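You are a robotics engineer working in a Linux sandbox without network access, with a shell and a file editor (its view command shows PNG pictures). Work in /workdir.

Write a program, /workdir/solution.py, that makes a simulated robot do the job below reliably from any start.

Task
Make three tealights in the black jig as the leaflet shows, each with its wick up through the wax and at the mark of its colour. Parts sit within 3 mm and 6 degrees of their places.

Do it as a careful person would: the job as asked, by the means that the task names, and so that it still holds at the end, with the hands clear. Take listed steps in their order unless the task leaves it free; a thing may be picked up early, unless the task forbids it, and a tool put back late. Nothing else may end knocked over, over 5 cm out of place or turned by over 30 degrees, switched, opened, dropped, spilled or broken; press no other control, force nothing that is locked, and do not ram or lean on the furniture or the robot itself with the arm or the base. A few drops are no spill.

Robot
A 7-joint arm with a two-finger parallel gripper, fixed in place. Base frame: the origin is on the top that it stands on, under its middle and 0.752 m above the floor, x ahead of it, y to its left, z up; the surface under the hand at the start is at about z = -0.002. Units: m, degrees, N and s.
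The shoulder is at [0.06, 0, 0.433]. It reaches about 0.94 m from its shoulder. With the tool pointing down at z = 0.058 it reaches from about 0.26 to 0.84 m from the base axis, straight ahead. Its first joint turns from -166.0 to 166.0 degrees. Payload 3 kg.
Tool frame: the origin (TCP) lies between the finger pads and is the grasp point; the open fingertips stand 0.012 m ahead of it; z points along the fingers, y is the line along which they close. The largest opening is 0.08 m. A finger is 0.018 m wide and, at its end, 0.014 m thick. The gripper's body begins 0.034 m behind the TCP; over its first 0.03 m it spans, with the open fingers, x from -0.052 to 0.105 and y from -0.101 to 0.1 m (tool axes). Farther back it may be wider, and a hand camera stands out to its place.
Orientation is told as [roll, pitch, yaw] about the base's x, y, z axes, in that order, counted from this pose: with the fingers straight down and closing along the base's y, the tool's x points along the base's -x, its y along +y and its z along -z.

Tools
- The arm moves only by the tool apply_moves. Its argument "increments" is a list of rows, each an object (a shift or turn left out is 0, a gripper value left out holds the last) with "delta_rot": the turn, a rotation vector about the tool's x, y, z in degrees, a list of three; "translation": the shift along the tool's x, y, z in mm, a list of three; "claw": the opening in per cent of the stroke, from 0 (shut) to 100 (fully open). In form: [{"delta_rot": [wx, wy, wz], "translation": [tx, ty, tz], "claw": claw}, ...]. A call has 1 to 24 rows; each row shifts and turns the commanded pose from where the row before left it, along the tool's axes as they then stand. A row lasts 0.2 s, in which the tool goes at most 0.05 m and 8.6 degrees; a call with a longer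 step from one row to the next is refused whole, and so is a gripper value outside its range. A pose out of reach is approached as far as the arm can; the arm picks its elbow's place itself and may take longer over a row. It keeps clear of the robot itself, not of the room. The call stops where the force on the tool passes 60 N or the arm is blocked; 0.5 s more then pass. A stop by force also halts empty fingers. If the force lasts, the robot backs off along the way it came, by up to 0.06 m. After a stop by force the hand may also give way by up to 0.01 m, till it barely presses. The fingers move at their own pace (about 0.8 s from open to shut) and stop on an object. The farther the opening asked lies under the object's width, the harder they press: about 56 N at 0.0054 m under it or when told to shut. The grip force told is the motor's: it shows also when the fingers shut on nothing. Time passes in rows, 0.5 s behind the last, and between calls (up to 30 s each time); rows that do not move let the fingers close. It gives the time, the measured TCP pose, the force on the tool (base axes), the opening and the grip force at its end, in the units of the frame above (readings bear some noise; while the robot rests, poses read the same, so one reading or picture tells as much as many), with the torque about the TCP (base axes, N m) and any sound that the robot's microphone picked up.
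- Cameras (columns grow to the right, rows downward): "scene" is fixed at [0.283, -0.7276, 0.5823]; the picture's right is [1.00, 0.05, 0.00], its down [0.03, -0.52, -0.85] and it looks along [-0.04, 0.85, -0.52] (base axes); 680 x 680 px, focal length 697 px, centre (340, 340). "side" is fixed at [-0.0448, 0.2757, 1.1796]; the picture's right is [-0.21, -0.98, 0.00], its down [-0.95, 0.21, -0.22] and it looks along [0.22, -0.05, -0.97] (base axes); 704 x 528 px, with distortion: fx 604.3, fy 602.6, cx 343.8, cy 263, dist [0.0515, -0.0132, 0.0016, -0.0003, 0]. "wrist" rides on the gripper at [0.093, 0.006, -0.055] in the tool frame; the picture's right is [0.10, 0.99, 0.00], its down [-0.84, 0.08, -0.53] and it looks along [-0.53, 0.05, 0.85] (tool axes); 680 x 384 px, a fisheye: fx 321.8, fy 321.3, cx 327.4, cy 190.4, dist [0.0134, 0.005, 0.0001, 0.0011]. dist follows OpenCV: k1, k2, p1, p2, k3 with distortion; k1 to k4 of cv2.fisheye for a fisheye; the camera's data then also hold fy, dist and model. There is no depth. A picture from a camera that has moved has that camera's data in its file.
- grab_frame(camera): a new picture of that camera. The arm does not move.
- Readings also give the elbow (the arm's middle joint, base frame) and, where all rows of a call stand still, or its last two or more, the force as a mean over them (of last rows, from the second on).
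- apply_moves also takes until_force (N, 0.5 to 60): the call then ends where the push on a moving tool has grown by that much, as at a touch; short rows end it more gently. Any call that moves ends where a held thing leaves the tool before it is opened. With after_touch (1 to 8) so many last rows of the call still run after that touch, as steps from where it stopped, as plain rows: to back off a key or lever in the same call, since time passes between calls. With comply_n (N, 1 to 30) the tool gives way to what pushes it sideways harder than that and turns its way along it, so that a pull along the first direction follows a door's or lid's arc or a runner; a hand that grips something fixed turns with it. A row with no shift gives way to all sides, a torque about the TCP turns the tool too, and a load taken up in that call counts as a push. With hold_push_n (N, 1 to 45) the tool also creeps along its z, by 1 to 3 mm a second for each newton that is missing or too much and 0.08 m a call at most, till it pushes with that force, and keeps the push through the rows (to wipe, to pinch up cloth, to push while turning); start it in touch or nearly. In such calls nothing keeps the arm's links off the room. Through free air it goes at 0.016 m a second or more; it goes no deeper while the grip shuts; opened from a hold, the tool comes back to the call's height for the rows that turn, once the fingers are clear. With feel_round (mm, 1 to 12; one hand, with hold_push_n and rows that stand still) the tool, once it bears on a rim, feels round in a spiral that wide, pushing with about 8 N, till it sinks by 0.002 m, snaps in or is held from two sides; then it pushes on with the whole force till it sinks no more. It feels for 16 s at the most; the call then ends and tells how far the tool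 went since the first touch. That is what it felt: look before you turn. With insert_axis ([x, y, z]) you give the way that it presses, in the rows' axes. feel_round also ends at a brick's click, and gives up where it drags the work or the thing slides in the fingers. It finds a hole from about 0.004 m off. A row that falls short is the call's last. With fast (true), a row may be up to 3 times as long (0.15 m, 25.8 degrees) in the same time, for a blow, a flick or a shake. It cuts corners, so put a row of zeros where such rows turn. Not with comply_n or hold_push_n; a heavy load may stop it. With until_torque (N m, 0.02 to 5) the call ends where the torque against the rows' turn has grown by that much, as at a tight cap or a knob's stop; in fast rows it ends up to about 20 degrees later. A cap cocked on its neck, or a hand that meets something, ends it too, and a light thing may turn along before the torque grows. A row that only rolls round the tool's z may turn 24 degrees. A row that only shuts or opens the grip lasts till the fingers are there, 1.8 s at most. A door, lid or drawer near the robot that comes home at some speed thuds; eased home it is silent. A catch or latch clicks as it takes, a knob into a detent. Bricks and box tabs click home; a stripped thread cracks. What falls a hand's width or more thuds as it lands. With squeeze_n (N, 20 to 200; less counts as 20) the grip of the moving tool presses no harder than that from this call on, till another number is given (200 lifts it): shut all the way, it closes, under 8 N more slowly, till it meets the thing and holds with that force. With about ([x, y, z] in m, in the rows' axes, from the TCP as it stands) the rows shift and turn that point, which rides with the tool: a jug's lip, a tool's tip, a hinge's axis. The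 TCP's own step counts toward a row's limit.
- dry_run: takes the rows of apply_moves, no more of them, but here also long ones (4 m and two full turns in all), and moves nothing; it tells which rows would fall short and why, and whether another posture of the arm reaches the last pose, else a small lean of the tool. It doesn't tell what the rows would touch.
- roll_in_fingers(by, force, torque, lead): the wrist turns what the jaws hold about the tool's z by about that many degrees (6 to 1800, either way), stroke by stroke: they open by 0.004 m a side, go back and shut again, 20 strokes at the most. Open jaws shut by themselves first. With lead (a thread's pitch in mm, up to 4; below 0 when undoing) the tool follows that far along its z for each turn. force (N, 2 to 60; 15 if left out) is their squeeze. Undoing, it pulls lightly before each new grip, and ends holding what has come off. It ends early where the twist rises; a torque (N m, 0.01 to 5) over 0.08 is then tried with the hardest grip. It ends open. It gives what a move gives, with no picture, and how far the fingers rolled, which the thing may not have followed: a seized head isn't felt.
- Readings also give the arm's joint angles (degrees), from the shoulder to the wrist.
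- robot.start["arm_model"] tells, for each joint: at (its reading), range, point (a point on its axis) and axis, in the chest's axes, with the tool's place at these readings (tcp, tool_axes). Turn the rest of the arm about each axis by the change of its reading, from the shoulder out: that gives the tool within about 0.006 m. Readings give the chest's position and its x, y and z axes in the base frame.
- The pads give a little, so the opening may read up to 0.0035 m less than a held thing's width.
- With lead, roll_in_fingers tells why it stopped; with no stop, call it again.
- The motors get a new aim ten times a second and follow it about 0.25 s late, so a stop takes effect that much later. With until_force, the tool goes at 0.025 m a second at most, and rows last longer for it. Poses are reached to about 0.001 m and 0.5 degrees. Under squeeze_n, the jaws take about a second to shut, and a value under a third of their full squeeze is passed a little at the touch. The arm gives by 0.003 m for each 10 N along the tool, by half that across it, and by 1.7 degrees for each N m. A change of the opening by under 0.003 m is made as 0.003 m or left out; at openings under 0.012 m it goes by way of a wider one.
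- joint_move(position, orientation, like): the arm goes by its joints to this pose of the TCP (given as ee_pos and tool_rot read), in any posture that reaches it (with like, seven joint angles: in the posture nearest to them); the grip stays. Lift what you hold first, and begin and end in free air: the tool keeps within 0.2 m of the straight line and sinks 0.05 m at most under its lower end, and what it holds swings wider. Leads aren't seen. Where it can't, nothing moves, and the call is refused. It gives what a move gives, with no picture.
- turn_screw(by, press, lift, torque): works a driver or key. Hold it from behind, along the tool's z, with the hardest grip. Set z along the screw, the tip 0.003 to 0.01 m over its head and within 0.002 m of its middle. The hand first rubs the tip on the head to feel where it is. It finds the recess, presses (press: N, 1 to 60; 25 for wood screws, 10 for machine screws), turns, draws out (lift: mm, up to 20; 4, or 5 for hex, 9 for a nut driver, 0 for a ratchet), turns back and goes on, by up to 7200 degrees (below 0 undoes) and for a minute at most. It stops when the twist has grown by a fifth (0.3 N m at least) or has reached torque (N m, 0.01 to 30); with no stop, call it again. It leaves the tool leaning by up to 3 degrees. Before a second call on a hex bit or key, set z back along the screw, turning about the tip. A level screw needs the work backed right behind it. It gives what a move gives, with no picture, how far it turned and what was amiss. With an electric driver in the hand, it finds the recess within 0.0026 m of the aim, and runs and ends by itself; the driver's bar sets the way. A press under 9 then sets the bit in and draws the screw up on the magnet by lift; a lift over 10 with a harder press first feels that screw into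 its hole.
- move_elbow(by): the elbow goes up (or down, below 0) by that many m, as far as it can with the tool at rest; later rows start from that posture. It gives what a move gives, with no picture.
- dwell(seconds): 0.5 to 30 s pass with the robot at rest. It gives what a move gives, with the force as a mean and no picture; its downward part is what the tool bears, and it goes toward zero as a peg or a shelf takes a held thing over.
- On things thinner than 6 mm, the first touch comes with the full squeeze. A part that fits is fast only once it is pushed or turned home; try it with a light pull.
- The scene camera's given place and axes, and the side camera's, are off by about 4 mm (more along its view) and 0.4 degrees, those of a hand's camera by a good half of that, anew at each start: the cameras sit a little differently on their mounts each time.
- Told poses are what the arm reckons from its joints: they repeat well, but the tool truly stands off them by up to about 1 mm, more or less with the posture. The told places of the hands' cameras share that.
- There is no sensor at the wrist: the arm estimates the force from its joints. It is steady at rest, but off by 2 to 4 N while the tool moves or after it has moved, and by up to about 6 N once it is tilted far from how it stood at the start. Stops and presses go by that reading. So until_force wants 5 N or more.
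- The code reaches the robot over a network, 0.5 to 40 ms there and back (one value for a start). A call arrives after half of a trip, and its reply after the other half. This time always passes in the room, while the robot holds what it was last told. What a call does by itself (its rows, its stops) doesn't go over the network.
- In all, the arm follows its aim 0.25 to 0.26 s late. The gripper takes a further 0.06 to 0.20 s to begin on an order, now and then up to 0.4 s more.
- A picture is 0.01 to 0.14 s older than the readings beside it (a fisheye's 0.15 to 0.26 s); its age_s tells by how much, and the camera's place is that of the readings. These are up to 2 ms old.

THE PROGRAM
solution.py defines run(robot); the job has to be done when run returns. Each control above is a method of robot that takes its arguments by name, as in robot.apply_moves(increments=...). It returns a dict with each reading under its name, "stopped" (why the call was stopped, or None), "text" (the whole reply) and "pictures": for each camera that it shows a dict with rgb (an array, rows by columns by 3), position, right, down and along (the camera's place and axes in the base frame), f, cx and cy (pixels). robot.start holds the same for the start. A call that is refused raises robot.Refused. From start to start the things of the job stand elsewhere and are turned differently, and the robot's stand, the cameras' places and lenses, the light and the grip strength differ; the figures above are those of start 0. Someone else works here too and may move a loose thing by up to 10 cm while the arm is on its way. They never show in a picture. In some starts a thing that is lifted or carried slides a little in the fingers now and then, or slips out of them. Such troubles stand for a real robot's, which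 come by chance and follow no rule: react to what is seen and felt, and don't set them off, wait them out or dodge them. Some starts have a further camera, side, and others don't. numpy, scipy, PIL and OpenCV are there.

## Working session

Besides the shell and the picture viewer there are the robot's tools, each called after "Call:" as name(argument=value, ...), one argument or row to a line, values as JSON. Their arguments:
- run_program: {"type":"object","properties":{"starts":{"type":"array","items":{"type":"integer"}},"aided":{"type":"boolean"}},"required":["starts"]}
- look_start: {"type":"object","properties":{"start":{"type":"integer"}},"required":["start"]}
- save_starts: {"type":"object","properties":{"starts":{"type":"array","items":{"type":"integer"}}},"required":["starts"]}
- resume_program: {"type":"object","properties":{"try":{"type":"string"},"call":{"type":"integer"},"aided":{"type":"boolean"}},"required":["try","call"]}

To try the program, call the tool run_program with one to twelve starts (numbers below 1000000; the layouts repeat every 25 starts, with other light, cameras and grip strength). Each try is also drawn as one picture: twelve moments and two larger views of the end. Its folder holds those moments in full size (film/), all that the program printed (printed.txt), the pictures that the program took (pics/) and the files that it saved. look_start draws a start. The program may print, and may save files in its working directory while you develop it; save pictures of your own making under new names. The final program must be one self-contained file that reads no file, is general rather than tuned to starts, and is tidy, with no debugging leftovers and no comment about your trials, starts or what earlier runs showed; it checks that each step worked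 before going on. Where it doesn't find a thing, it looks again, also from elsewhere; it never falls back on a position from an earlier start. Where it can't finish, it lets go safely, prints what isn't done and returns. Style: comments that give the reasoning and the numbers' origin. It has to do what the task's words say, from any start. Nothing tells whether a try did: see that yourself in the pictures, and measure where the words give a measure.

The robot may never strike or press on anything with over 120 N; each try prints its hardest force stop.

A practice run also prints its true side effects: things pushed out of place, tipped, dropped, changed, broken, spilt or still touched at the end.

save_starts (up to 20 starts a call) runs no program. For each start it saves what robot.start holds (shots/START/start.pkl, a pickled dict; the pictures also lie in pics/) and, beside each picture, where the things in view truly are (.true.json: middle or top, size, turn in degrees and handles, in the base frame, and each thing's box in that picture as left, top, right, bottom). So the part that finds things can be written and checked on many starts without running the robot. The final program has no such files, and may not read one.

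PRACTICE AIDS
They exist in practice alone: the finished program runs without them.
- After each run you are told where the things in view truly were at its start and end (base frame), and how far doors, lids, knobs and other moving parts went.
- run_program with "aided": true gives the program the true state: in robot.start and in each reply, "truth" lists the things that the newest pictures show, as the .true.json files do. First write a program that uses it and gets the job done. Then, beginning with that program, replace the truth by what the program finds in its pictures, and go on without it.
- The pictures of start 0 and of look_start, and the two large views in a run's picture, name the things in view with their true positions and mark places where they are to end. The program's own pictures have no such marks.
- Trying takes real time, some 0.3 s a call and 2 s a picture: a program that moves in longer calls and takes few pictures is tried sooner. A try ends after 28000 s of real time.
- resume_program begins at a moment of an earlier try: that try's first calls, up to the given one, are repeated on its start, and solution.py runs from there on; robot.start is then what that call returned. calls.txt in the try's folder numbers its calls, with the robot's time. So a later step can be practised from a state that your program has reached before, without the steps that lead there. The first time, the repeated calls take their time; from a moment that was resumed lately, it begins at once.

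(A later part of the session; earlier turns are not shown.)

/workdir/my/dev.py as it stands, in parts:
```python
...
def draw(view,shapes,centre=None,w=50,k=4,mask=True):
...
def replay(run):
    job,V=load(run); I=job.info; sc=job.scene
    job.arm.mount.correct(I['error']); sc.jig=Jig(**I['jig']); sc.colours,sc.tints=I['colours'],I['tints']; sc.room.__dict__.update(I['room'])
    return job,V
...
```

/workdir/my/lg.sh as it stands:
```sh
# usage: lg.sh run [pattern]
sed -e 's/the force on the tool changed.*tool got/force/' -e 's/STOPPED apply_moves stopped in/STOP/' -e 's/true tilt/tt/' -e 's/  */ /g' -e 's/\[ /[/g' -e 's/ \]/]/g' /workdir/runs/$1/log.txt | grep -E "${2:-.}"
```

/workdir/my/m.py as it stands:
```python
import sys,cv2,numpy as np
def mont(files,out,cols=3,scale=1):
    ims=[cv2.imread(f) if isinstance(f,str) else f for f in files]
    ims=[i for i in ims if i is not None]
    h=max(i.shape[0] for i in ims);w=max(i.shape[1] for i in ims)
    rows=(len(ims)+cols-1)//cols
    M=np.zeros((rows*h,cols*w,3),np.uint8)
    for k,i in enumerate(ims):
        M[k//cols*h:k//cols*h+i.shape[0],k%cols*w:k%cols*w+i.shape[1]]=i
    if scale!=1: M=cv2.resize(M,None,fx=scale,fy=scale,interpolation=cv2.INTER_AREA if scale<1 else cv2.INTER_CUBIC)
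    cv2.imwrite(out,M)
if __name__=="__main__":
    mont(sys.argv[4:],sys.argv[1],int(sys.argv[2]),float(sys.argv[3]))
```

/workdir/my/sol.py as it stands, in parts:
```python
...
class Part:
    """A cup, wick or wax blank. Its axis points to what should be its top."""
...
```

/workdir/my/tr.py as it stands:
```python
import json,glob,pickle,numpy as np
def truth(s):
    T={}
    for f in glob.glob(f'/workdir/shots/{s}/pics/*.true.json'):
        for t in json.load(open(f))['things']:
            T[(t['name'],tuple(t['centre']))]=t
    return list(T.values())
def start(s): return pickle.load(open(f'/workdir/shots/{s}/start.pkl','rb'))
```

View /workdir/my/a.png

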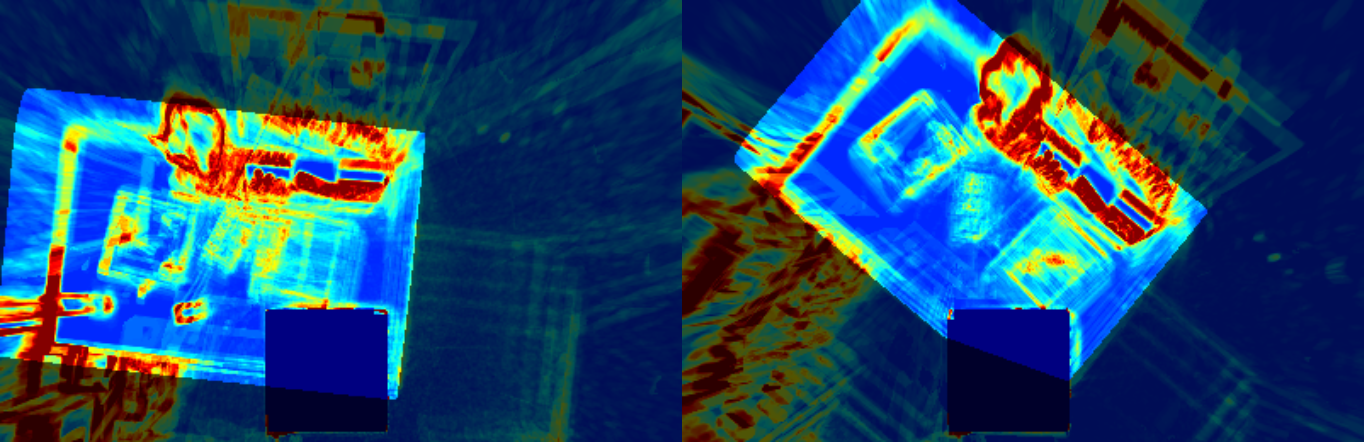

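```bash
cd /workdir/my; cat > show.py <<'E'
from dev import *
# usage: show.py run n1 n2 ... : the last part recorded at or after each picture
job,V=replay(sys.argv[1]); ims=[]
W=int(os.environ.get('W',55))
for n in map(int,sys.argv[2:]):
    R=[r for r in job.info['rec'] if r[1]>=n and not r[0].startswith(' ')]; R=[r for r in R if r[1]==R[0][1]]
    p=Part(**R[-1][2]); v=V[n]
    im=cv2.resize(draw(v,[p],p.centre,W,4,False),(330,330),interpolation=cv2.INTER_AREA); cv2.putText(im,str(n),(2,14),0,.5,(0,255,255)); ims.append(im)
while len(ims)%4 and len(ims)>4: ims.append(ims[0]*0)
cv2.imwrite('a.png',np.vstack([np.hstack(ims[i:i+4]) for i in range(0,len(ims),4)]))
E
python3 show.py 009_start3 76 77 78 79 80 81 86 87; cp a.png b.png; python3 show.py 009_start21 89 90 91 93; python3 -c "
import cv2,numpy as np; cv2.imwrite('a.png',np.vstack([cv2.imread('b.png'),cv2.imread('a.png')]))"; sh lg.sh 009_start21 'held.*wick' | cut -c1-150
```

```text
[222 p79] held moved [0.5 0.3 0.3] 0.2 wick [445.3 547.6 71.1] tilt 0.1 m0.85 ev38 ERR [-0.7 0.6 1.1] tt 0
[224 p80] held moved [-0. -0.1 -0.1] 0.2 wick [332.9 398.9 86.8] tilt 0.3 m0.65 ev26 ERR [-0.1 0.9 0.8] tt 0
[226 p81] held moved [0.1 0.1 0.] -0.1 wick [333.2 400.8 65.1] tilt 0.2 m0.64 ev25 ERR [0.2 0.8 1.1] tt 0
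[254 p89] held moved [0.1 0.1 0.] -0.3 wick [364.6 634.5 69.7] tilt 0.4 m0.80 ev40 ERR [-0.4 1.5 -0.3] tt 0
[256 p90] held moved [0.5 -0. 0.2] -0.6 wick [398.6 364.3 86.4] tilt 0.6 m0.58 ev24 ERR [0.6 0.3 -0.6] tt 0
[258 p91] held moved [-0.3 0.1 -0.3] 0.0 wick [398. 365.5 64.5] tilt 0.7 m0.68 ev30 ERR [0. 0.5 -0.5] tt 0
[286 p99] held moved [-4.7 -0. 6.6] 0.5 wick [220.1 671.4 37.9] tilt 99.0 m0.82 ev23 ERR [-0.9 0.4 -6.1] tt 99
[308 p104] held moved [-0.7 -0.4 2.4] -0.8 wick [353.4 351.3 85.2] tilt 0.8 m0.39 ev10 ERR [1.4 0.3 -0.8] tt 0
[310 p105] held moved [-0.3 0.5 -0.3] -0.4 wick [463.3 331.8 86.7] tilt 0.4 m0.68 ev31 ERR [1.3 0.8 -0.3] tt 1
[312 p106] held moved [0.4 0. 0.1] -0.8 wick [462.7 332.1 65.3] tilt 1.2 m0.68 ev31 ERR [0.7 0.1 -0.7] tt 1
```

View /workdir/my/a.png

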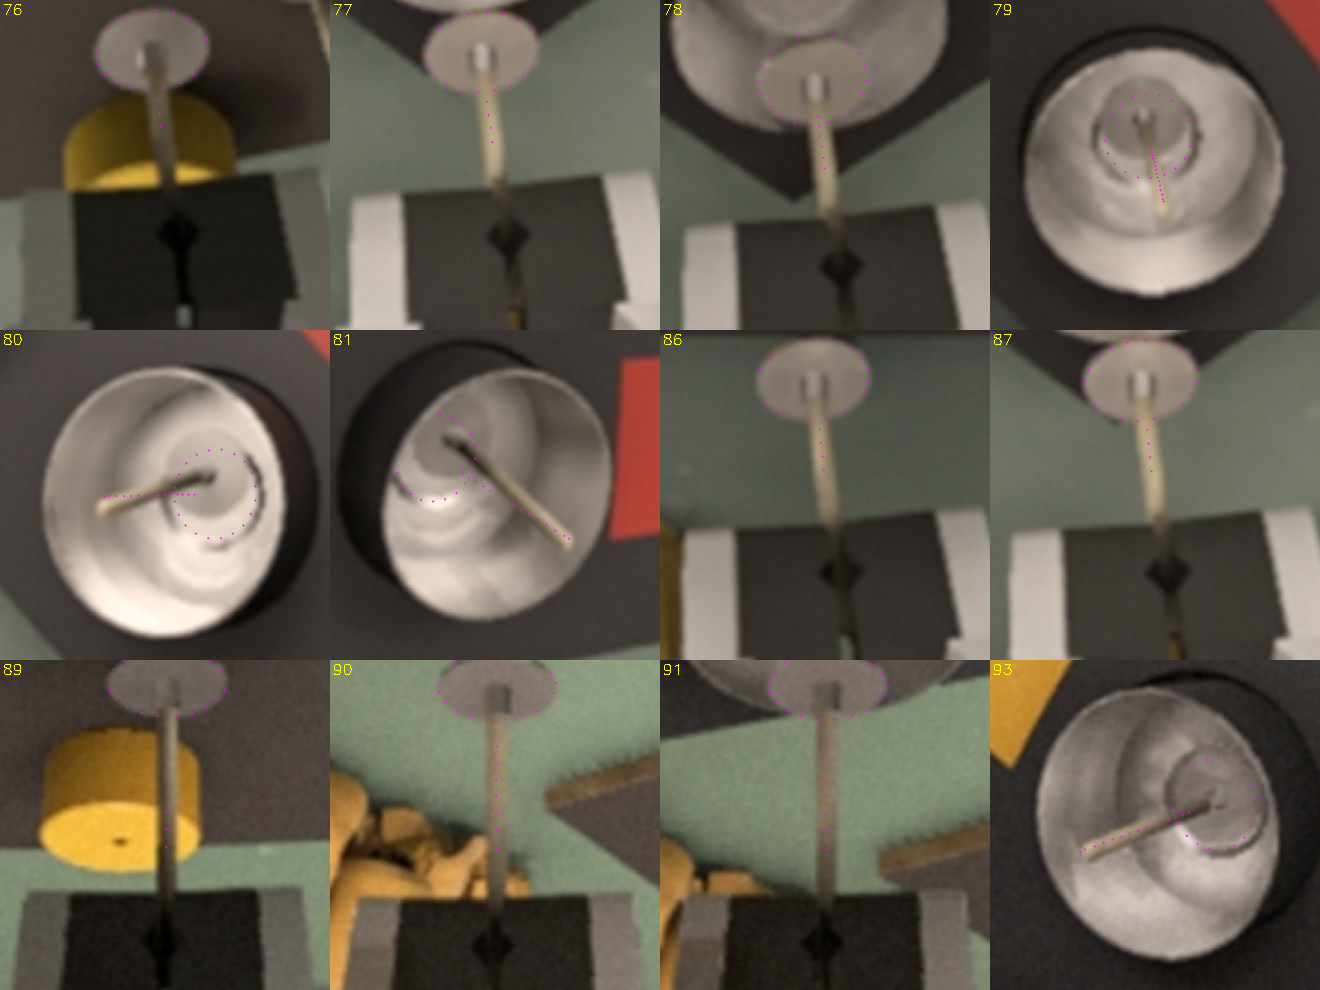

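```bash
cd /workdir && wc -l src/*.py && cat build.sh && cat src/00_head.py src/10_view.py
```

```text
   88 src/00_head.py
  148 src/10_view.py
  248 src/20_shapes.py
  161 src/30_find.py
  121 src/40_room.py
  142 src/45_scene.py
  119 src/50_arm.py
  259 src/60_plan.py
  287 src/70_job.py
 1573 total
cd /workdir; cat src/*.py > solution.py; [ "$1" = final ] || cat my/devtail.py >> solution.py; python3 -m py_compile solution.py
"""Make three tealights in the black jig: all cups, then all wicks, then the wax.

Everything is found with the wrist camera. A sweep round the base gives the jig,
a map of the room and the rough places of the parts. Outlines of the known shapes
are fitted to the edges in several pictures, which also calibrates the camera on
its bracket. Each part is measured again just before it is gripped, once more in
the fingers over its pocket, and a last time after it has been let go.

Lengths are in metres and angles in radians, unless a name or comment says otherwise.
"""
from copy import copy
from dataclasses import dataclass, replace
from itertools import combinations

import cv2
import numpy as np
from scipy import ndimage
from scipy.linalg import block_diag
from scipy.spatial.transform import Rotation

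MM = 0.001
DEG = np.pi / 180
UP = np.array([0.0, 0.0, 1.0])
TOOL_DOWN = np.diag([-1.0, 1.0, -1.0])  # the tool's axes at roll = pitch = yaw = 0
SHOULDER = np.array([0.06, 0.0, 0.0])   # foot of the first joint's axis
STROKE = 80 * MM
FINGERTIP = 12 * MM                     # ahead of the TCP

# The robot's own stand, measured in rectified pictures: a raised plate and a pole on it.
PLATE = np.array([[-0.2, -0.135, 0.068], [0.15, 0.217, 0.102]])
POLE, POLE_RADIUS, COLUMN_RADIUS = np.array([-0.165, 0.17]), 0.045, 0.07

# The kit at its nominal size, measured in rectified close-ups. All of it is larger
# or smaller by one common factor, which the fit of the jig gives.
JIG_SIZE = np.array([220, 90, 25]) * MM
PITCH = 70 * MM                         # from pocket to pocket, and mark to mark
POCKET_Y, POCKET_RADIUS, POCKET_DEPTH = 8 * MM, 21.4 * MM, 10.3 * MM
MARK_Y, MARK_SIZE, MARK_RISE = -31 * MM, np.array([32.2, 16.2]) * MM, 0.4 * MM
KINDS = ("cup", "wick", "wax")          # in the leaflet's order
RADIUS = {"cup": 19.5 * MM, "wick": 7.5 * MM, "wax": 18 * MM}   # wick: of its tab
HEIGHT = {"cup": 24 * MM, "wick": 40 * MM, "wax": 21 * MM}
CUP_WALL, CUP_RING = 0.5 * MM, 8.6 * MM  # the ring on a cup's floor centres the tab
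ROD_RADIUS, TAB_HEIGHT = 1.3 * MM, 0.5 * MM
WAX_CHAMFER, WAX_HOLE, WAX_FUNNEL = 0.8 * MM, 2.1 * MM, 5 * MM  # the funnel is underneath
BOARD_HEIGHT = 10.5 * MM                # both boards; they don't scale with the kit


class Trouble(Exception):
    """A step did not work; the message says which."""


def unit(v):
    return v / (np.linalg.norm(v, axis=-1, keepdims=True) + 1e-12)


def turn(vector):
    """Rotation matrices of rotation vectors."""
    return Rotation.from_rotvec(vector).as_matrix()


def heading(angle):
    """Level unit vectors."""
    return np.stack([np.cos(angle), np.sin(angle), np.zeros_like(angle)], -1)


def frame_on(axis):
    """Axes with z along the given one and y level."""
    side = np.cross(UP, axis)
    side = unit(side) if np.linalg.norm(side) > 1e-6 else np.array([0.0, 1.0, 0.0])
    return np.column_stack([np.cross(side, axis), side, axis])


def lattice(*axes):
    """All combinations of the given values, one per row."""
    return np.stack(np.meshgrid(*axes, indexing="ij"), -1).reshape(-1, len(axes))


def tool_axes(yaw, lean, roll=0.0):
    """Tool axes from upright. A positive lean lowers the camera's side of the hand."""
    angles = np.stack(np.broadcast_arrays(yaw, lean, roll), -1)
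    return Rotation.from_euler("ZYX", angles).as_matrix() @ TOOL_DOWN


def bearing(point):
    """Direction of a point as seen from the first joint."""
    return np.arctan2(point[..., 1] - SHOULDER[1], point[..., 0] - SHOULDER[0])


# ---------------------------------------------------------------------------------
# Pictures
# ---------------------------------------------------------------------------------

def sample(image, pixels, how=cv2.INTER_LINEAR):
    """Values of an image at a 2-d array of (column, row) positions."""
    return cv2.remap(image, pixels.astype(np.float32), None, how,
                     borderMode=cv2.BORDER_REPLICATE)


def chroma(rgb):
    """Red against green and yellow against blue, as log ratios, which shade leaves alone."""
    r, g, b = np.moveaxis(np.log(np.asarray(rgb, np.float32) + 8), -1, 0)
    return np.stack([r - g, (r + g) / 2 - b], -1)


class Mount:
    """The wrist camera's place on the hand: as told, and the correction found for it."""

    def __init__(self, picture, tcp, axes):
        self.offset = axes.T @ (picture["position"] - tcp)
        self.axes = axes.T @ np.column_stack([picture[k] for k in ("right", "down", "along")])
        self.correct(np.zeros(6))

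    def correct(self, error):
        self.error, self.shift, self.twist = error, error[:3], turn(error[3:])


class View:
    """One fisheye picture of the wrist camera, with the hand's state when it was taken."""

    # Brightness and two colour differences. Colour counts more, as shadows have none.
    CHANNELS = np.array([[1 / 3, 1 / 3, 1 / 3], [1, -1, 0], [0.5, 0.5, -1]], np.float32)

    def __init__(self, picture, mount, gap):
        self.rgb = np.ascontiguousarray(picture["rgb"], np.uint8)
        self.mount, self.wobble = mount, 0.6 * MM  # how far its place may be off
        u, _, v = np.linalg.svd(np.column_stack([picture[k] for k in ("right", "down", "along")]))
        self.told_axes, self.told_place = u @ v, np.array(picture["position"], float)
        self.focal = np.array([picture["f"], picture["fy"]])
        self.centre = np.array([picture["cx"], picture["cy"]])
        self.dist = picture["dist"]
        self.tool = self.told_axes @ mount.axes.T
        self.tcp = self.told_place - self.tool @ mount.offset
        self.smooth = cv2.GaussianBlur(self.rgb.astype(np.float32) @ self.CHANNELS.T, (0, 0), 0.7)

        # Usable pixels: inside the lens's circle, and not behind the fingers or the palm.
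        rows, columns = np.indices(self.rgb.shape[:2])
        outer = np.hypot(columns - self.centre[0], rows - self.centre[1]) > 300
        black = outer & (self.smooth[..., 0] < 10)
        self.usable = 1 - cv2.dilate(black.astype(np.uint8), np.ones((9, 9), np.uint8))
        self.usable[[0, 1, -2, -1]] = self.usable[:, [0, 1, -2, -1]] = 0
        for side in (-1, 1):
            pad = lattice([-10, 10], [-2, 16], [-8, 13.5])
            shank = np.vstack([lattice([-11, 11], [2, 17], [-5]),
                               lattice([-12, 12], [-1, 29], [-25, -45])])
            for block in (pad, shank):
                block = (block * MM + [0, gap / 2, 0]) * [1, side, 1]
                self.hide(self.tcp + block @ self.tool.T)
        for y in range(-100, 100, 20):
            self.hide(self.tcp + lattice([-22, 22], [y, y + 20], [-31, -60]) * MM @ self.tool.T)

    @property
    def place(self):
        return self.told_place + self.told_axes @ self.mount.shift

    @property
    def axes(self):
        return self.told_axes @ self.mount.twist

    def project(self, points):
        local = (points - self.place) @ self.axes
        off_axis = np.hypot(local[..., 0], local[..., 1]) + 1e-12
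        angle = np.arctan2(off_axis, local[..., 2])
        bent = angle * np.polyval([*self.dist[::-1], 1.0], angle ** 2)
        return local[..., :2] * (bent / off_axis)[..., None] * self.focal + self.centre

    def hide(self, points):
        """Leave out the pixels that the convex hull of these points covers."""
        hull = cv2.convexHull(np.round(self.project(points)).astype(np.int32))
        cv2.fillConvexPoly(self.usable, hull, 0)

    def without(self, parts):
        """This view, less what these parts hide."""
        view = copy(self)
        view.usable = self.usable.copy()
        for part in parts:
            view.hide(part.hull(1.5 * MM))
        return view

    def shows(self, points, pixels=None):
        """Which points fall on usable pixels and aren't hidden by the robot's plate."""
        pixels = self.project(points) if pixels is None else pixels
        column, row = np.moveaxis(np.round(pixels).astype(int), -1, 0)
        rows, columns = self.usable.shape
        shown = self.usable[np.clip(row, 0, rows - 1), np.clip(column, 0, columns - 1)] > 0
        sight = self.place - points
        for height in PLATE[:, 2]:
            if self.place[2] > height:
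                crossing = points + sight * ((height - points[..., 2]) / sight[..., 2])[..., None]
                inside = (crossing > PLATE[0] - 3 * MM) & (crossing < PLATE[1] + 3 * MM)
                shown &= ~(inside[..., 0] & inside[..., 1])
        return shown

    def colours(self, points):
        """The colours at those of the points that the picture shows."""
        return sample(self.rgb, self.project(points)[None])[0][self.shows(points)]

    def trace(self, outline):
        """An outline's pixels, normals, half widths and weights in this picture."""
        pixels = self.project(outline[:, :3])
        along = (self.project(outline[:, :3] + 0.01 * outline[:, 3:6]) - pixels) / 0.01
        normals = unit(along[:, ::-1] * [1, -1])
        halves = outline[:, 6] * self.focal[0] / np.linalg.norm(outline[:, :3] - self.place, axis=1)
        weights = outline[:, 7] * np.linalg.norm(along, axis=1) * self.shows(outline[:, :3], pixels)
        return pixels, normals, halves, weights

    def edges_near(self, pixels, normals, halves, reach):
        """How far along each normal the best edge lies, and how clear it is (0 to 1).

        A point with a half width looks for a line instead: two opposite edges, which
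        blur keeps at least 1.2 pixels from its middle.
        """
        steps = np.arange(-reach - 0.5, reach + 0.75, 0.5)
        spots = pixels[:, None] + steps[:, None] * normals[:, None]
        across, along = normals[:, None], normals[:, None, ::-1] * [1, -1]
        flank = np.where(halves > 0, (halves ** 3 + 1.2 ** 3) ** (1 / 3), 0)[:, None, None] * across

        def slope(at, way):
            return sum(sample(self.smooth, at + side + way / 2, cv2.INTER_CUBIC)
                       - sample(self.smooth, at + side - way / 2, cv2.INTER_CUBIC)
                       for side in (-0.7 * along, 0.7 * along)) / 2

        power = np.sum(slope(spots - flank, across) * slope(spots + flank, across), -1)
        power *= np.where(halves > 0, -1, 1)[:, None]
        power -= 3 * np.sum(slope(spots + flank, along) ** 2, -1)  # none at 30 degrees askew
        strength = np.sqrt(np.maximum(power, 0))
        before, here, after = strength[:, :-2], strength[:, 1:-1], strength[:, 2:]
        # Grain and wood figure make slopes of up to about 1.5 levels + 2 % per pixel.
        noise = 1.5 + 0.02 * sample(self.smooth, pixels[:, None])[..., 0]
        clarity = here ** 2 / (here ** 2 + noise ** 2) * ((here >= before) & (here > after))
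        merit = clarity * here ** 0.5 * np.exp(-0.5 * (steps[1:-1] / reach) ** 2)
        best = np.arange(len(pixels)), merit.argmax(1)
        bend = np.maximum(2 * here[best] - before[best] - after[best], 1e-6)
        fraction = np.clip(0.25 * (after[best] - before[best]) / bend, -0.25, 0.25)
        return steps[1:-1][best[1]] + fraction, clarity[best]
```

```bash
cd /workdir && cat src/20_shapes.py src/30_find.py
```

```text
# ---------------------------------------------------------------------------------
# Shapes, and fitting their outlines to pictures
# ---------------------------------------------------------------------------------
# An outline has one row for each short piece of edge: its middle (3), its run (3),
# half its width if it is a thin line, and a weight that is 0 where it is hidden.

def pieces(points, runs, weight=1.0, half=0.0):
    outline = np.empty((len(points), 8))
    outline[:, :3], outline[:, 3:6], outline[:, 6], outline[:, 7] = points, runs, half, weight
    return outline


def line(start, end, count, weight=1.0, half=0.0):
    run = (end - start) / count
    return pieces(start + np.arange(0.5, count)[:, None] * run, run, weight, half)


def circle(centre, axes, radius, count, weight=1.0, half=0.0):
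    angles = np.arange(0.5, count) * 2 * np.pi / count
    runs = heading(angles + np.pi / 2) @ axes.T * 2 * np.pi * radius / count
    return pieces(centre + radius * heading(angles) @ axes.T, runs, weight, half)


def seen_through(outline, eye, axis, centre, radius):
    """The outline without what lies behind a round opening and doesn't show through it."""
    depth, sight = (centre - outline[:, :3]) @ axis, eye - outline[:, :3]
    crossing = outline[:, :3] + sight * (depth / np.maximum(sight @ axis, 1e-6))[:, None]
    outline[:, 7] *= (depth < 0) | (np.linalg.norm(crossing - centre, axis=1) < radius)
    return outline


@dataclass(eq=False)
class Part:
    """A cup, wick or wax blank. Its axis points to what should be its top."""
    kind: str
    centre: np.ndarray
    axis: np.ndarray
    scale: float
    colour: str = ""
    mouth: tuple = ()  # centre and radius of the level opening that it sits in, if any
    match: float = 0.0
    evidence: float = 0.0

    @property
    def radius(self):
        return RADIUS[self.kind] * self.scale

    @property
    def height(self):
        return HEIGHT[self.kind] * self.scale

    @property
    def top(self):
        return self.centre + self.axis * self.height / 2

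    @property
    def foot(self):
        return self.centre - self.axis * self.height / 2

    @property
    def tilt(self):
        return np.arccos(np.clip(self.axis[2], -1, 1))

    @property
    def width(self):
        """What the fingers close on."""
        return 2 * (ROD_RADIUS * self.scale if self.kind == "wick" else self.radius)

    def varied(self, change):
        """Shifted by the first three numbers, its axis nudged by the other three."""
        return replace(self, centre=self.centre + change[:3], axis=unit(self.axis + change[3:]))

    def carried(self, axes, shift):
        """Turned by these axes about the origin, then shifted."""
        return replace(self, centre=axes @ self.centre + shift, axis=axes @ self.axis, mouth=())

    def hull(self, margin=0.0):
        ring = heading(np.arange(16) * np.pi / 8) @ frame_on(self.axis).T
        return np.vstack([self.foot - margin * self.axis + (self.radius + margin) * ring,
                          self.top + margin * self.axis + (self.width / 2 + margin) * ring])

    def distance(self, points):
        """From points to the part's surface."""
        height = (points - self.foot) @ self.axis
        out = np.sqrt(np.maximum(np.sum((points - self.foot) ** 2, -1) - height ** 2, 0))

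        def to_cylinder(radius, length):
            return np.hypot(np.maximum(out - radius, 0), height - np.clip(height, 0, length))

        return np.minimum(to_cylinder(self.width / 2, self.height),
                          to_cylinder(self.radius, TAB_HEIGHT))

    def outline(self, eye):
        outline = self.free_outline(eye)
        return seen_through(outline, eye, UP, *self.mouth) if self.mouth else outline

    def free_outline(self, eye):
        toward = eye - self.centre
        rise = toward @ self.axis
        out = np.linalg.norm(toward - rise * self.axis)
        front = unit(toward - rise * self.axis)
        axes = np.column_stack([front, np.cross(self.axis, front), self.axis])
        if self.kind == "wick":
            rod = ROD_RADIUS * self.scale
            return np.vstack([
                circle(self.foot + TAB_HEIGHT / 2 * self.axis, axes, self.radius, 20),
                line(self.foot + 0.2 * self.height * self.axis, self.top, 14, 2.0, rod),
                line(self.top - rod * axes[:, 1], self.top + rod * axes[:, 1], 1)])

        # A cup's outside mirrors what it stands on, so little but its rim can be relied on.
        outside = 0.3 if self.kind == "cup" else 1.0
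        graze = np.arccos(min(1.0, self.radius / max(out, 1e-9)))
        right, left = self.radius * heading(np.array([graze, -graze])) @ axes.T
        outline = [line(self.foot + right, self.top + right, 5, outside * (graze > 0)),
                   line(self.top + left, self.foot + left, 5, outside * (graze > 0))]
        for sign, end in ((1, self.top), (-1, self.foot)):
            facing = sign * rise > self.height / 2
            edge = circle(end, axes, self.radius, 36)
            spokes = (edge[:, :3] - end) / self.radius
            near = spokes @ front > np.cos(graze)
            if self.kind == "cup":
                edge[:, 7] = 1.0 if facing else outside * near
            else:
                # Wax shows its silhouette only, made by one or the other edge of the chamfer.
                edge[:, 7] = near != facing
                flat = np.abs(unit(np.cross(edge[:, 3:6], eye - edge[:, :3])) @ self.axis) > 0.707
                edge[:, :3] -= WAX_CHAMFER * np.where(flat[:, None], spokes, sign * self.axis)
                hole = (WAX_HOLE if sign > 0 else WAX_FUNNEL) * self.scale
                outline.append(circle(end, axes, hole, 10, 1.5 * facing))
            outline.append(edge)
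        if self.kind == "cup":
            ring = circle(self.foot + 2 * CUP_WALL * self.axis, axes, CUP_RING * self.scale, 20, 1, 0.4 * MM)
            outline.append(seen_through(ring, eye, self.axis, self.top, self.radius - 2 * MM))
        return np.vstack(outline)


@dataclass(eq=False)
class Jig:
    """The jig, placed by the middle of its top face. Its pockets are numbered along its x."""
    centre: np.ndarray
    yaw: float
    scale: float
    match: float = 0.0
    evidence: float = 0.0

    @property
    def axes(self):
        return turn(self.yaw * UP)

    def point(self, x, y):
        return self.centre + self.scale * self.axes @ [x, y, 0]

    def pocket(self, slot):
        return self.point((slot - 1) * PITCH, POCKET_Y)

    def varied(self, change):
        return Jig(self.centre + change[:3], self.yaw + change[3], self.scale + change[4])

    def distance(self, points):
        half = JIG_SIZE * self.scale / 2
        local = (points - self.centre) @ self.axes + half[2] * UP
        return np.linalg.norm(np.maximum(np.abs(local) - half, 0), axis=-1)

    def outline(self, _eye):
        outline = JIG_OUTLINE.copy()
        outline[:, :3] = self.centre + self.scale * outline[:, :3] @ self.axes.T
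        outline[:, 3:6] = self.scale * outline[:, 3:6] @ self.axes.T
        return outline


def rectangle(centre, size, weight):
    corners = [centre + np.array([a * size[0] / 2, b * size[1] / 2, 0])
               for a, b in ((1, 1), (-1, 1), (-1, -1), (1, -1), (1, 1))]
    return np.vstack([line(a, b, int(np.sqrt(np.linalg.norm(b - a) / MM) * 1.3), weight)
                      for a, b in zip(corners, corners[1:])])


# The bright marks are the surest edges; the others are black on black in places.
JIG_OUTLINE = np.vstack(
    [rectangle([0, 0, 0], JIG_SIZE, 0.3)]
    + [rectangle([x, MARK_Y, MARK_RISE], MARK_SIZE, 1.0) for x in (-PITCH, 0, PITCH)]
    + [circle([x, POCKET_Y, 0], np.eye(3), POCKET_RADIUS, 24, 0.2) for x in (-PITCH, 0, PITCH)])


def fit(shape, views, spread, reaches=(5, 3, 2, 1.5), mount_spread=()):
    """Move a shape till its outline lies on the edges in all the views.

    spread is how far each of its numbers may be off (0 holds it), or a matrix of such
    changes; reaches are the pixels searched in each round. With mount_spread, the
    camera's correction is fitted along with it. The result's match is the share of its
    outline that was found, and its evidence the length found beyond chance.
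    """
    mount, count = views[0].mount, np.shape(spread)[-1]
    error = mount.error
    basis = spread if np.ndim(spread) == 2 else np.diag([*spread, *mount_spread])
    basis = basis[basis.any(1)]
    # The arm stands a little off its told pose, so each of several views may shift by itself.
    wobble = np.repeat([views[0].wobble, 0.2 * DEG], 3) * (len(views) > 1)

    def realise(x):
        change = x @ basis
        if len(mount_spread):
            mount.correct(error + change[count:])
        return shape.varied(change[:count])

    def shifted(outline, by):
        shift = by[:3] + (outline[:, :3] - shape.centre) @ np.cross(by[3:], np.eye(3))
        return np.hstack([outline[:, :3] + shift, outline[:, 3:]])

    def measure(k, view, reach):
        """In one view: the offsets to the edges, their slopes by x, and how much each counts."""
        (swell, *own), common = len(basis) + 7 * k + np.arange(7), x[:len(basis)]
        outline = shifted(realise(common).outline(view.place), x[own] * wobble)
        pixels, normals, halves, weights = view.trace(outline)
        offsets, clarity = view.edges_near(pixels, normals, halves, reach)
        nudged = [view.project(shifted(outline, by)[:, :3]) for by in 1e-3 * np.diag(wobble)]
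        for nudge in 1e-3 * np.eye(len(basis)):
            outline = shifted(realise(common + nudge).outline(view.place), x[own] * wobble)
            nudged.append(view.project(outline[:, :3]))
        slopes = np.zeros((len(pixels), len(x)))
        slopes[:, [*own, *range(len(basis))]] = np.sum((nudged - pixels) * normals, -1).T / 1e-3
        # Glare and blur make a thing look larger or smaller by about half a pixel.
        slopes[:, swell] = 0.5 * (halves == 0)
        offsets -= slopes[:, swell] * x[swell]
        pixel_size = np.linalg.norm(outline[:, :3] - view.place, axis=1) / view.focal[0]
        return offsets, slopes, weights, clarity, halves > 0, pixel_size

    x = np.zeros(len(basis) + 7 * len(views))
    for reach in reaches:
        offsets, slopes, weights, clarity, thin, pixel_size = (
            np.concatenate(m) for m in zip(*(measure(k, view, reach) for k, view in enumerate(views))))
        step = np.zeros(len(x))
        for tolerance in reach * np.array([1.0, 0.5, 0.35, 0.25, 0.25]):
            # Edges of other things fade out as outliers; 2 pixels of edge count as one reading.
            trust = weights * clarity / 2 / (1 + ((offsets - slopes @ step) / tolerance) ** 2) ** 2
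            step = np.linalg.solve((slopes.T * trust) @ slopes + np.eye(len(x)),
                                   (slopes.T * trust) @ offsets - x)
        x = x + step
    found = weights * clarity * np.exp(-0.5 * ((offsets - slopes @ step) / 0.6) ** 2)
    # Lines and edges have to show both: a board's edge looks like a rod without its tab,
    # and a cup upside down like one without its ring.
    match = min(factor * found[group].sum() / (weights[group].sum() + 5)
                for group, factor in ((thin, 1.5), (~thin, 1.5), (slice(None), 1.0))
                if weights[group].sum() >= 0.15 * weights.sum())
    evidence = (found - weights / 4) @ pixel_size / len(views)  # a quarter finds an edge by chance
    return replace(realise(x[:len(basis)]), match=match, evidence=evidence)


# ---------------------------------------------------------------------------------
# Finding the jig and the parts
# ---------------------------------------------------------------------------------

def level_grid(centre, reach, cell):
    """A level square of points, as an image whose rows go along x and columns along y."""
    steps = np.arange(-round(reach / cell), round(reach / cell) + 1) * cell
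    return centre + lattice(steps, steps, [0.0]).reshape(len(steps), len(steps), 3)


def best_views(views, point, count, room=25 * MM):
    """The nearest views that show a point with its surroundings, from different sides."""
    around = point + room * heading(np.arange(6) * np.pi / 3)
    chosen = []
    for view in sorted(views, key=lambda v: np.linalg.norm(v.place - point)):
        sight = unit(view.place - point)
        if view.shows(around).all() and all(
                sight @ unit(other.place - point) < np.cos(8 * DEG) for other in chosen):
            chosen.append(view)
    return chosen[:count]


def find_jig(views):
    """The jig, by three bright marks in a row on black; None if no view shows it.

    The leaflet's drawings of it fail because they don't lie level in all views at once.
    """
    cell, guesses = 1.5 * MM, []
    for view in views:
        grid = level_grid(np.array([*view.place[:2], JIG_SIZE[2]]), 0.45, cell)
        pixels = view.project(grid)
        bright = cv2.GaussianBlur(sample(view.rgb, pixels).max(2).astype(np.float32), (0, 0), 0.7)
        ground = cv2.morphologyEx(bright, cv2.MORPH_OPEN, np.ones((17, 17)))  # wider than a mark
        peak = cv2.dilate(bright, np.ones((5, 5)))
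        blobs = (bright > 1.3 * ground + 5) & (2 * bright > ground + peak) & view.shows(grid, pixels)
        blobs = cv2.morphologyEx(blobs.astype(np.uint8), cv2.MORPH_OPEN, np.ones((5, 5)))
        _, _, stats, middles = cv2.connectedComponentsWithStats(blobs)
        sizes = stats[:, cv2.CC_STAT_AREA] * cell ** 2 / MARK_SIZE.prod()
        marks = [grid[0, 0] + [row * cell, column * cell, 0]
                 for column, row in middles[(sizes > 0.5) & (sizes < 1.6)]]
        for a, b in combinations(marks, 2):
            scale, middle = np.linalg.norm(b - a) / (2 * PITCH), (a + b) / 2
            if (0.8 < scale < 1.2 and min(np.linalg.norm(m - middle) for m in marks) < 5 * MM
                    and sum(np.linalg.norm(g.point(0, MARK_Y) - middle) < 0.02 for g in guesses) < 4):
                for yaw in np.arctan2(*(b - a)[1::-1]) + np.array([0, np.pi]):
                    guesses.append(Jig(middle - scale * MARK_Y * heading(yaw + np.pi / 2), yaw, scale))
    fitted = [fit(jig, seen, [0.01, 0.01, 0.01, 0.1, 0.05], (7, 5, 3, 2, 1.5))
              for jig in guesses if len(seen := best_views(views, jig.centre, 4, 50 * MM)) >= 2]
    return max((jig for jig in fitted if jig.match > 0.3), key=lambda jig: jig.match, default=None)


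def median_colour(views, points):
    colours = np.vstack([view.colours(points) for view in views])
    return np.median(colours, 0) if len(colours) else np.zeros(3)


def read_marks(jig, views):
    """The colour name of each pocket, and each colour's chroma in this light ("" is grey)."""
    def tint(x):
        spots = lattice(np.linspace(-8, 8, 5), np.linspace(-4, 4, 3)) * MM + [x, MARK_Y]
        return chroma(median_colour(views, np.array([jig.point(*spot) for spot in spots])))

    tints = [tint(x) for x in (-PITCH, 0, PITCH)]
    redness = np.argsort(np.argsort([t[0] for t in tints]))
    names = [("green", "yellow", "red")[rank] for rank in redness]
    return names, {**dict(zip(names, tints)), "": (tint(-PITCH / 2) + tint(PITCH / 2)) / 2}


def edge_field(view, grid):
    """The edges that a view shows on a grid of points.

    Gives their clarity (0 to 1), their doubled direction as a complex number of that
    size, and where the view shows the grid at all.
    """
    pixels = view.project(grid)
    middle = grid[grid.shape[0] // 2, grid.shape[1] // 2]
    density = (np.linalg.norm(grid[0, 1] - grid[0, 0]) * view.focal[0]
               / np.linalg.norm(middle - view.place))  # pixels to a cell
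    image = sample(cv2.GaussianBlur(view.smooth, (0, 0), 0.45 * density), pixels)
    down, right = (cv2.Scharr(image, -1, *order) / 32 for order in ((0, 1), (1, 0)))
    direction = np.sum((down + 1j * right) ** 2, -1)
    power = np.sum(down ** 2 + right ** 2, -1)
    shown = cv2.erode(view.shows(grid, pixels).astype(np.uint8), np.ones((3, 3)))
    gain = shown / (power + (2 + 0.03 * image[..., 0]) ** 2)
    return power * gain, direction * gain, shown


def likely_spots(views, centre, reach):
    """Places where edges of all directions crowd together, as at a small thing; best first."""
    cell = 1.5 * MM
    grid = level_grid(centre, reach, cell)
    total, weights = np.zeros((2,) + grid.shape[:2], np.float32)
    for view in views:
        # Beyond 60 degrees from straight down, a view is too flat to be of use.
        span = 1.75 * (view.place[2] - centre[2])
        low, high = (np.clip((view.place[:2] + side - grid[0, 0, :2]) / cell, 0, len(grid)).astype(int)
                     for side in (-span, span))
        if min(high - low) < 20:
            continue
        window = slice(low[0], high[0]), slice(low[1], high[1])
        clarity, direction, shown = edge_field(view, grid[window])
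        blur = [cv2.GaussianBlur(a, (0, 0), 8 * MM / cell)
                for a in (np.abs(direction) * clarity, direction.real * clarity, direction.imag * clarity)]
        weight = (cv2.erode(shown, np.ones((15, 15)))
                  / np.sum((grid[window] - view.place) ** 2, -1) ** 3)
        total[window] += weight * (blur[0] - np.hypot(blur[1], blur[2]))
        weights[window] += weight
    crowding = cv2.GaussianBlur(total / (weights + 1e-6), (0, 0), 3 * MM / cell)
    peaks = (crowding == cv2.dilate(crowding, np.ones((17, 17)))) & (crowding > 0.025)
    return grid[peaks][np.argsort(-crowding[peaks])]


def resting_axes(kind):
    """Ways a part may lie: upright, propped on a board's edge, on its side, or upside down."""
    tilts = ((0, 1), (25, 12), (80, 32), (99, 32), (115, 32)) if kind == "wick" else (
        (0, 1), (30, 10), (60, 12), (90, 16), (150, 8), (180, 1))
    return [np.cos(tilt * DEG) * UP + np.sin(tilt * DEG) * way
            for tilt, count in tilts for way in heading(np.arange(count) * 2 * np.pi / count)]


def guess_parts(views, spot, floors, scale):
    """For each kind of part, the poses near a spot whose outlines meet the most edges."""
    size = 75
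    steps = np.arange(-size, size + 1) * MM
    shifts = lattice(*[np.arange(-28, 29, 2) * MM] * 2, np.array(floors) - floors[0])
    patches = []
    for view in views:
        # A patch square to the line of sight, 1 mm to a cell: there a small shift of the
        # part only shifts its outline, so one outline serves for all shifts.
        axes = frame_on(unit(view.place - spot))
        grid = spot + (lattice(steps, steps) @ axes[:, :2].T).reshape(len(steps), -1, 3)
        direction = ndimage.gaussian_filter(edge_field(view, grid)[1], 1.0)
        moves = np.round(shifts @ axes[:, :2] / MM).astype(int) @ [len(steps), 1]
        moves, which = np.unique(moves, return_inverse=True)
        patches.append((view.place, axes, direction.ravel(), moves, which))

    guesses = []
    for kind in RADIUS:
        scored = []
        for axis in resting_axes(kind):
            part = Part(kind, spot, axis, scale)
            part.centre = spot + (floors[0] - part.hull()[:, 2].min()) * UP
            score, length = np.zeros(len(shifts)), 0.0
            for eye, axes, direction, moves, which in patches:
                outline = part.outline(eye)
                outline = outline[outline[:, 7] > 0]
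                local, distance = (outline[:, :3] - spot) @ axes, np.linalg.norm(eye - spot)
                cells = local[:, :2] * distance / (distance - local[:, 2:]) / MM + size
                cells = np.round(cells).astype(int) @ [len(steps), 1]
                runs = outline[:, 3:6] @ axes[:, :2] @ [1, 1j] / MM
                wanted = -outline[:, 7] * np.conj(runs) ** 2 / (np.abs(runs) + 1e-9)
                found = direction.take(moves[:, None] + cells, mode="clip")
                score += (found @ wanted.astype(np.complex64)).real[which]
                length += np.abs(wanted).sum()
            part.centre = part.centre + shifts[score.argmax()]
            scored.append((score.max() / length, part))
        others = sorted(scored[1:], key=lambda entry: -entry[0])[:3]
        guesses += [part for score, part in scored[:1] + others if score > 0.17]
    return guesses
```

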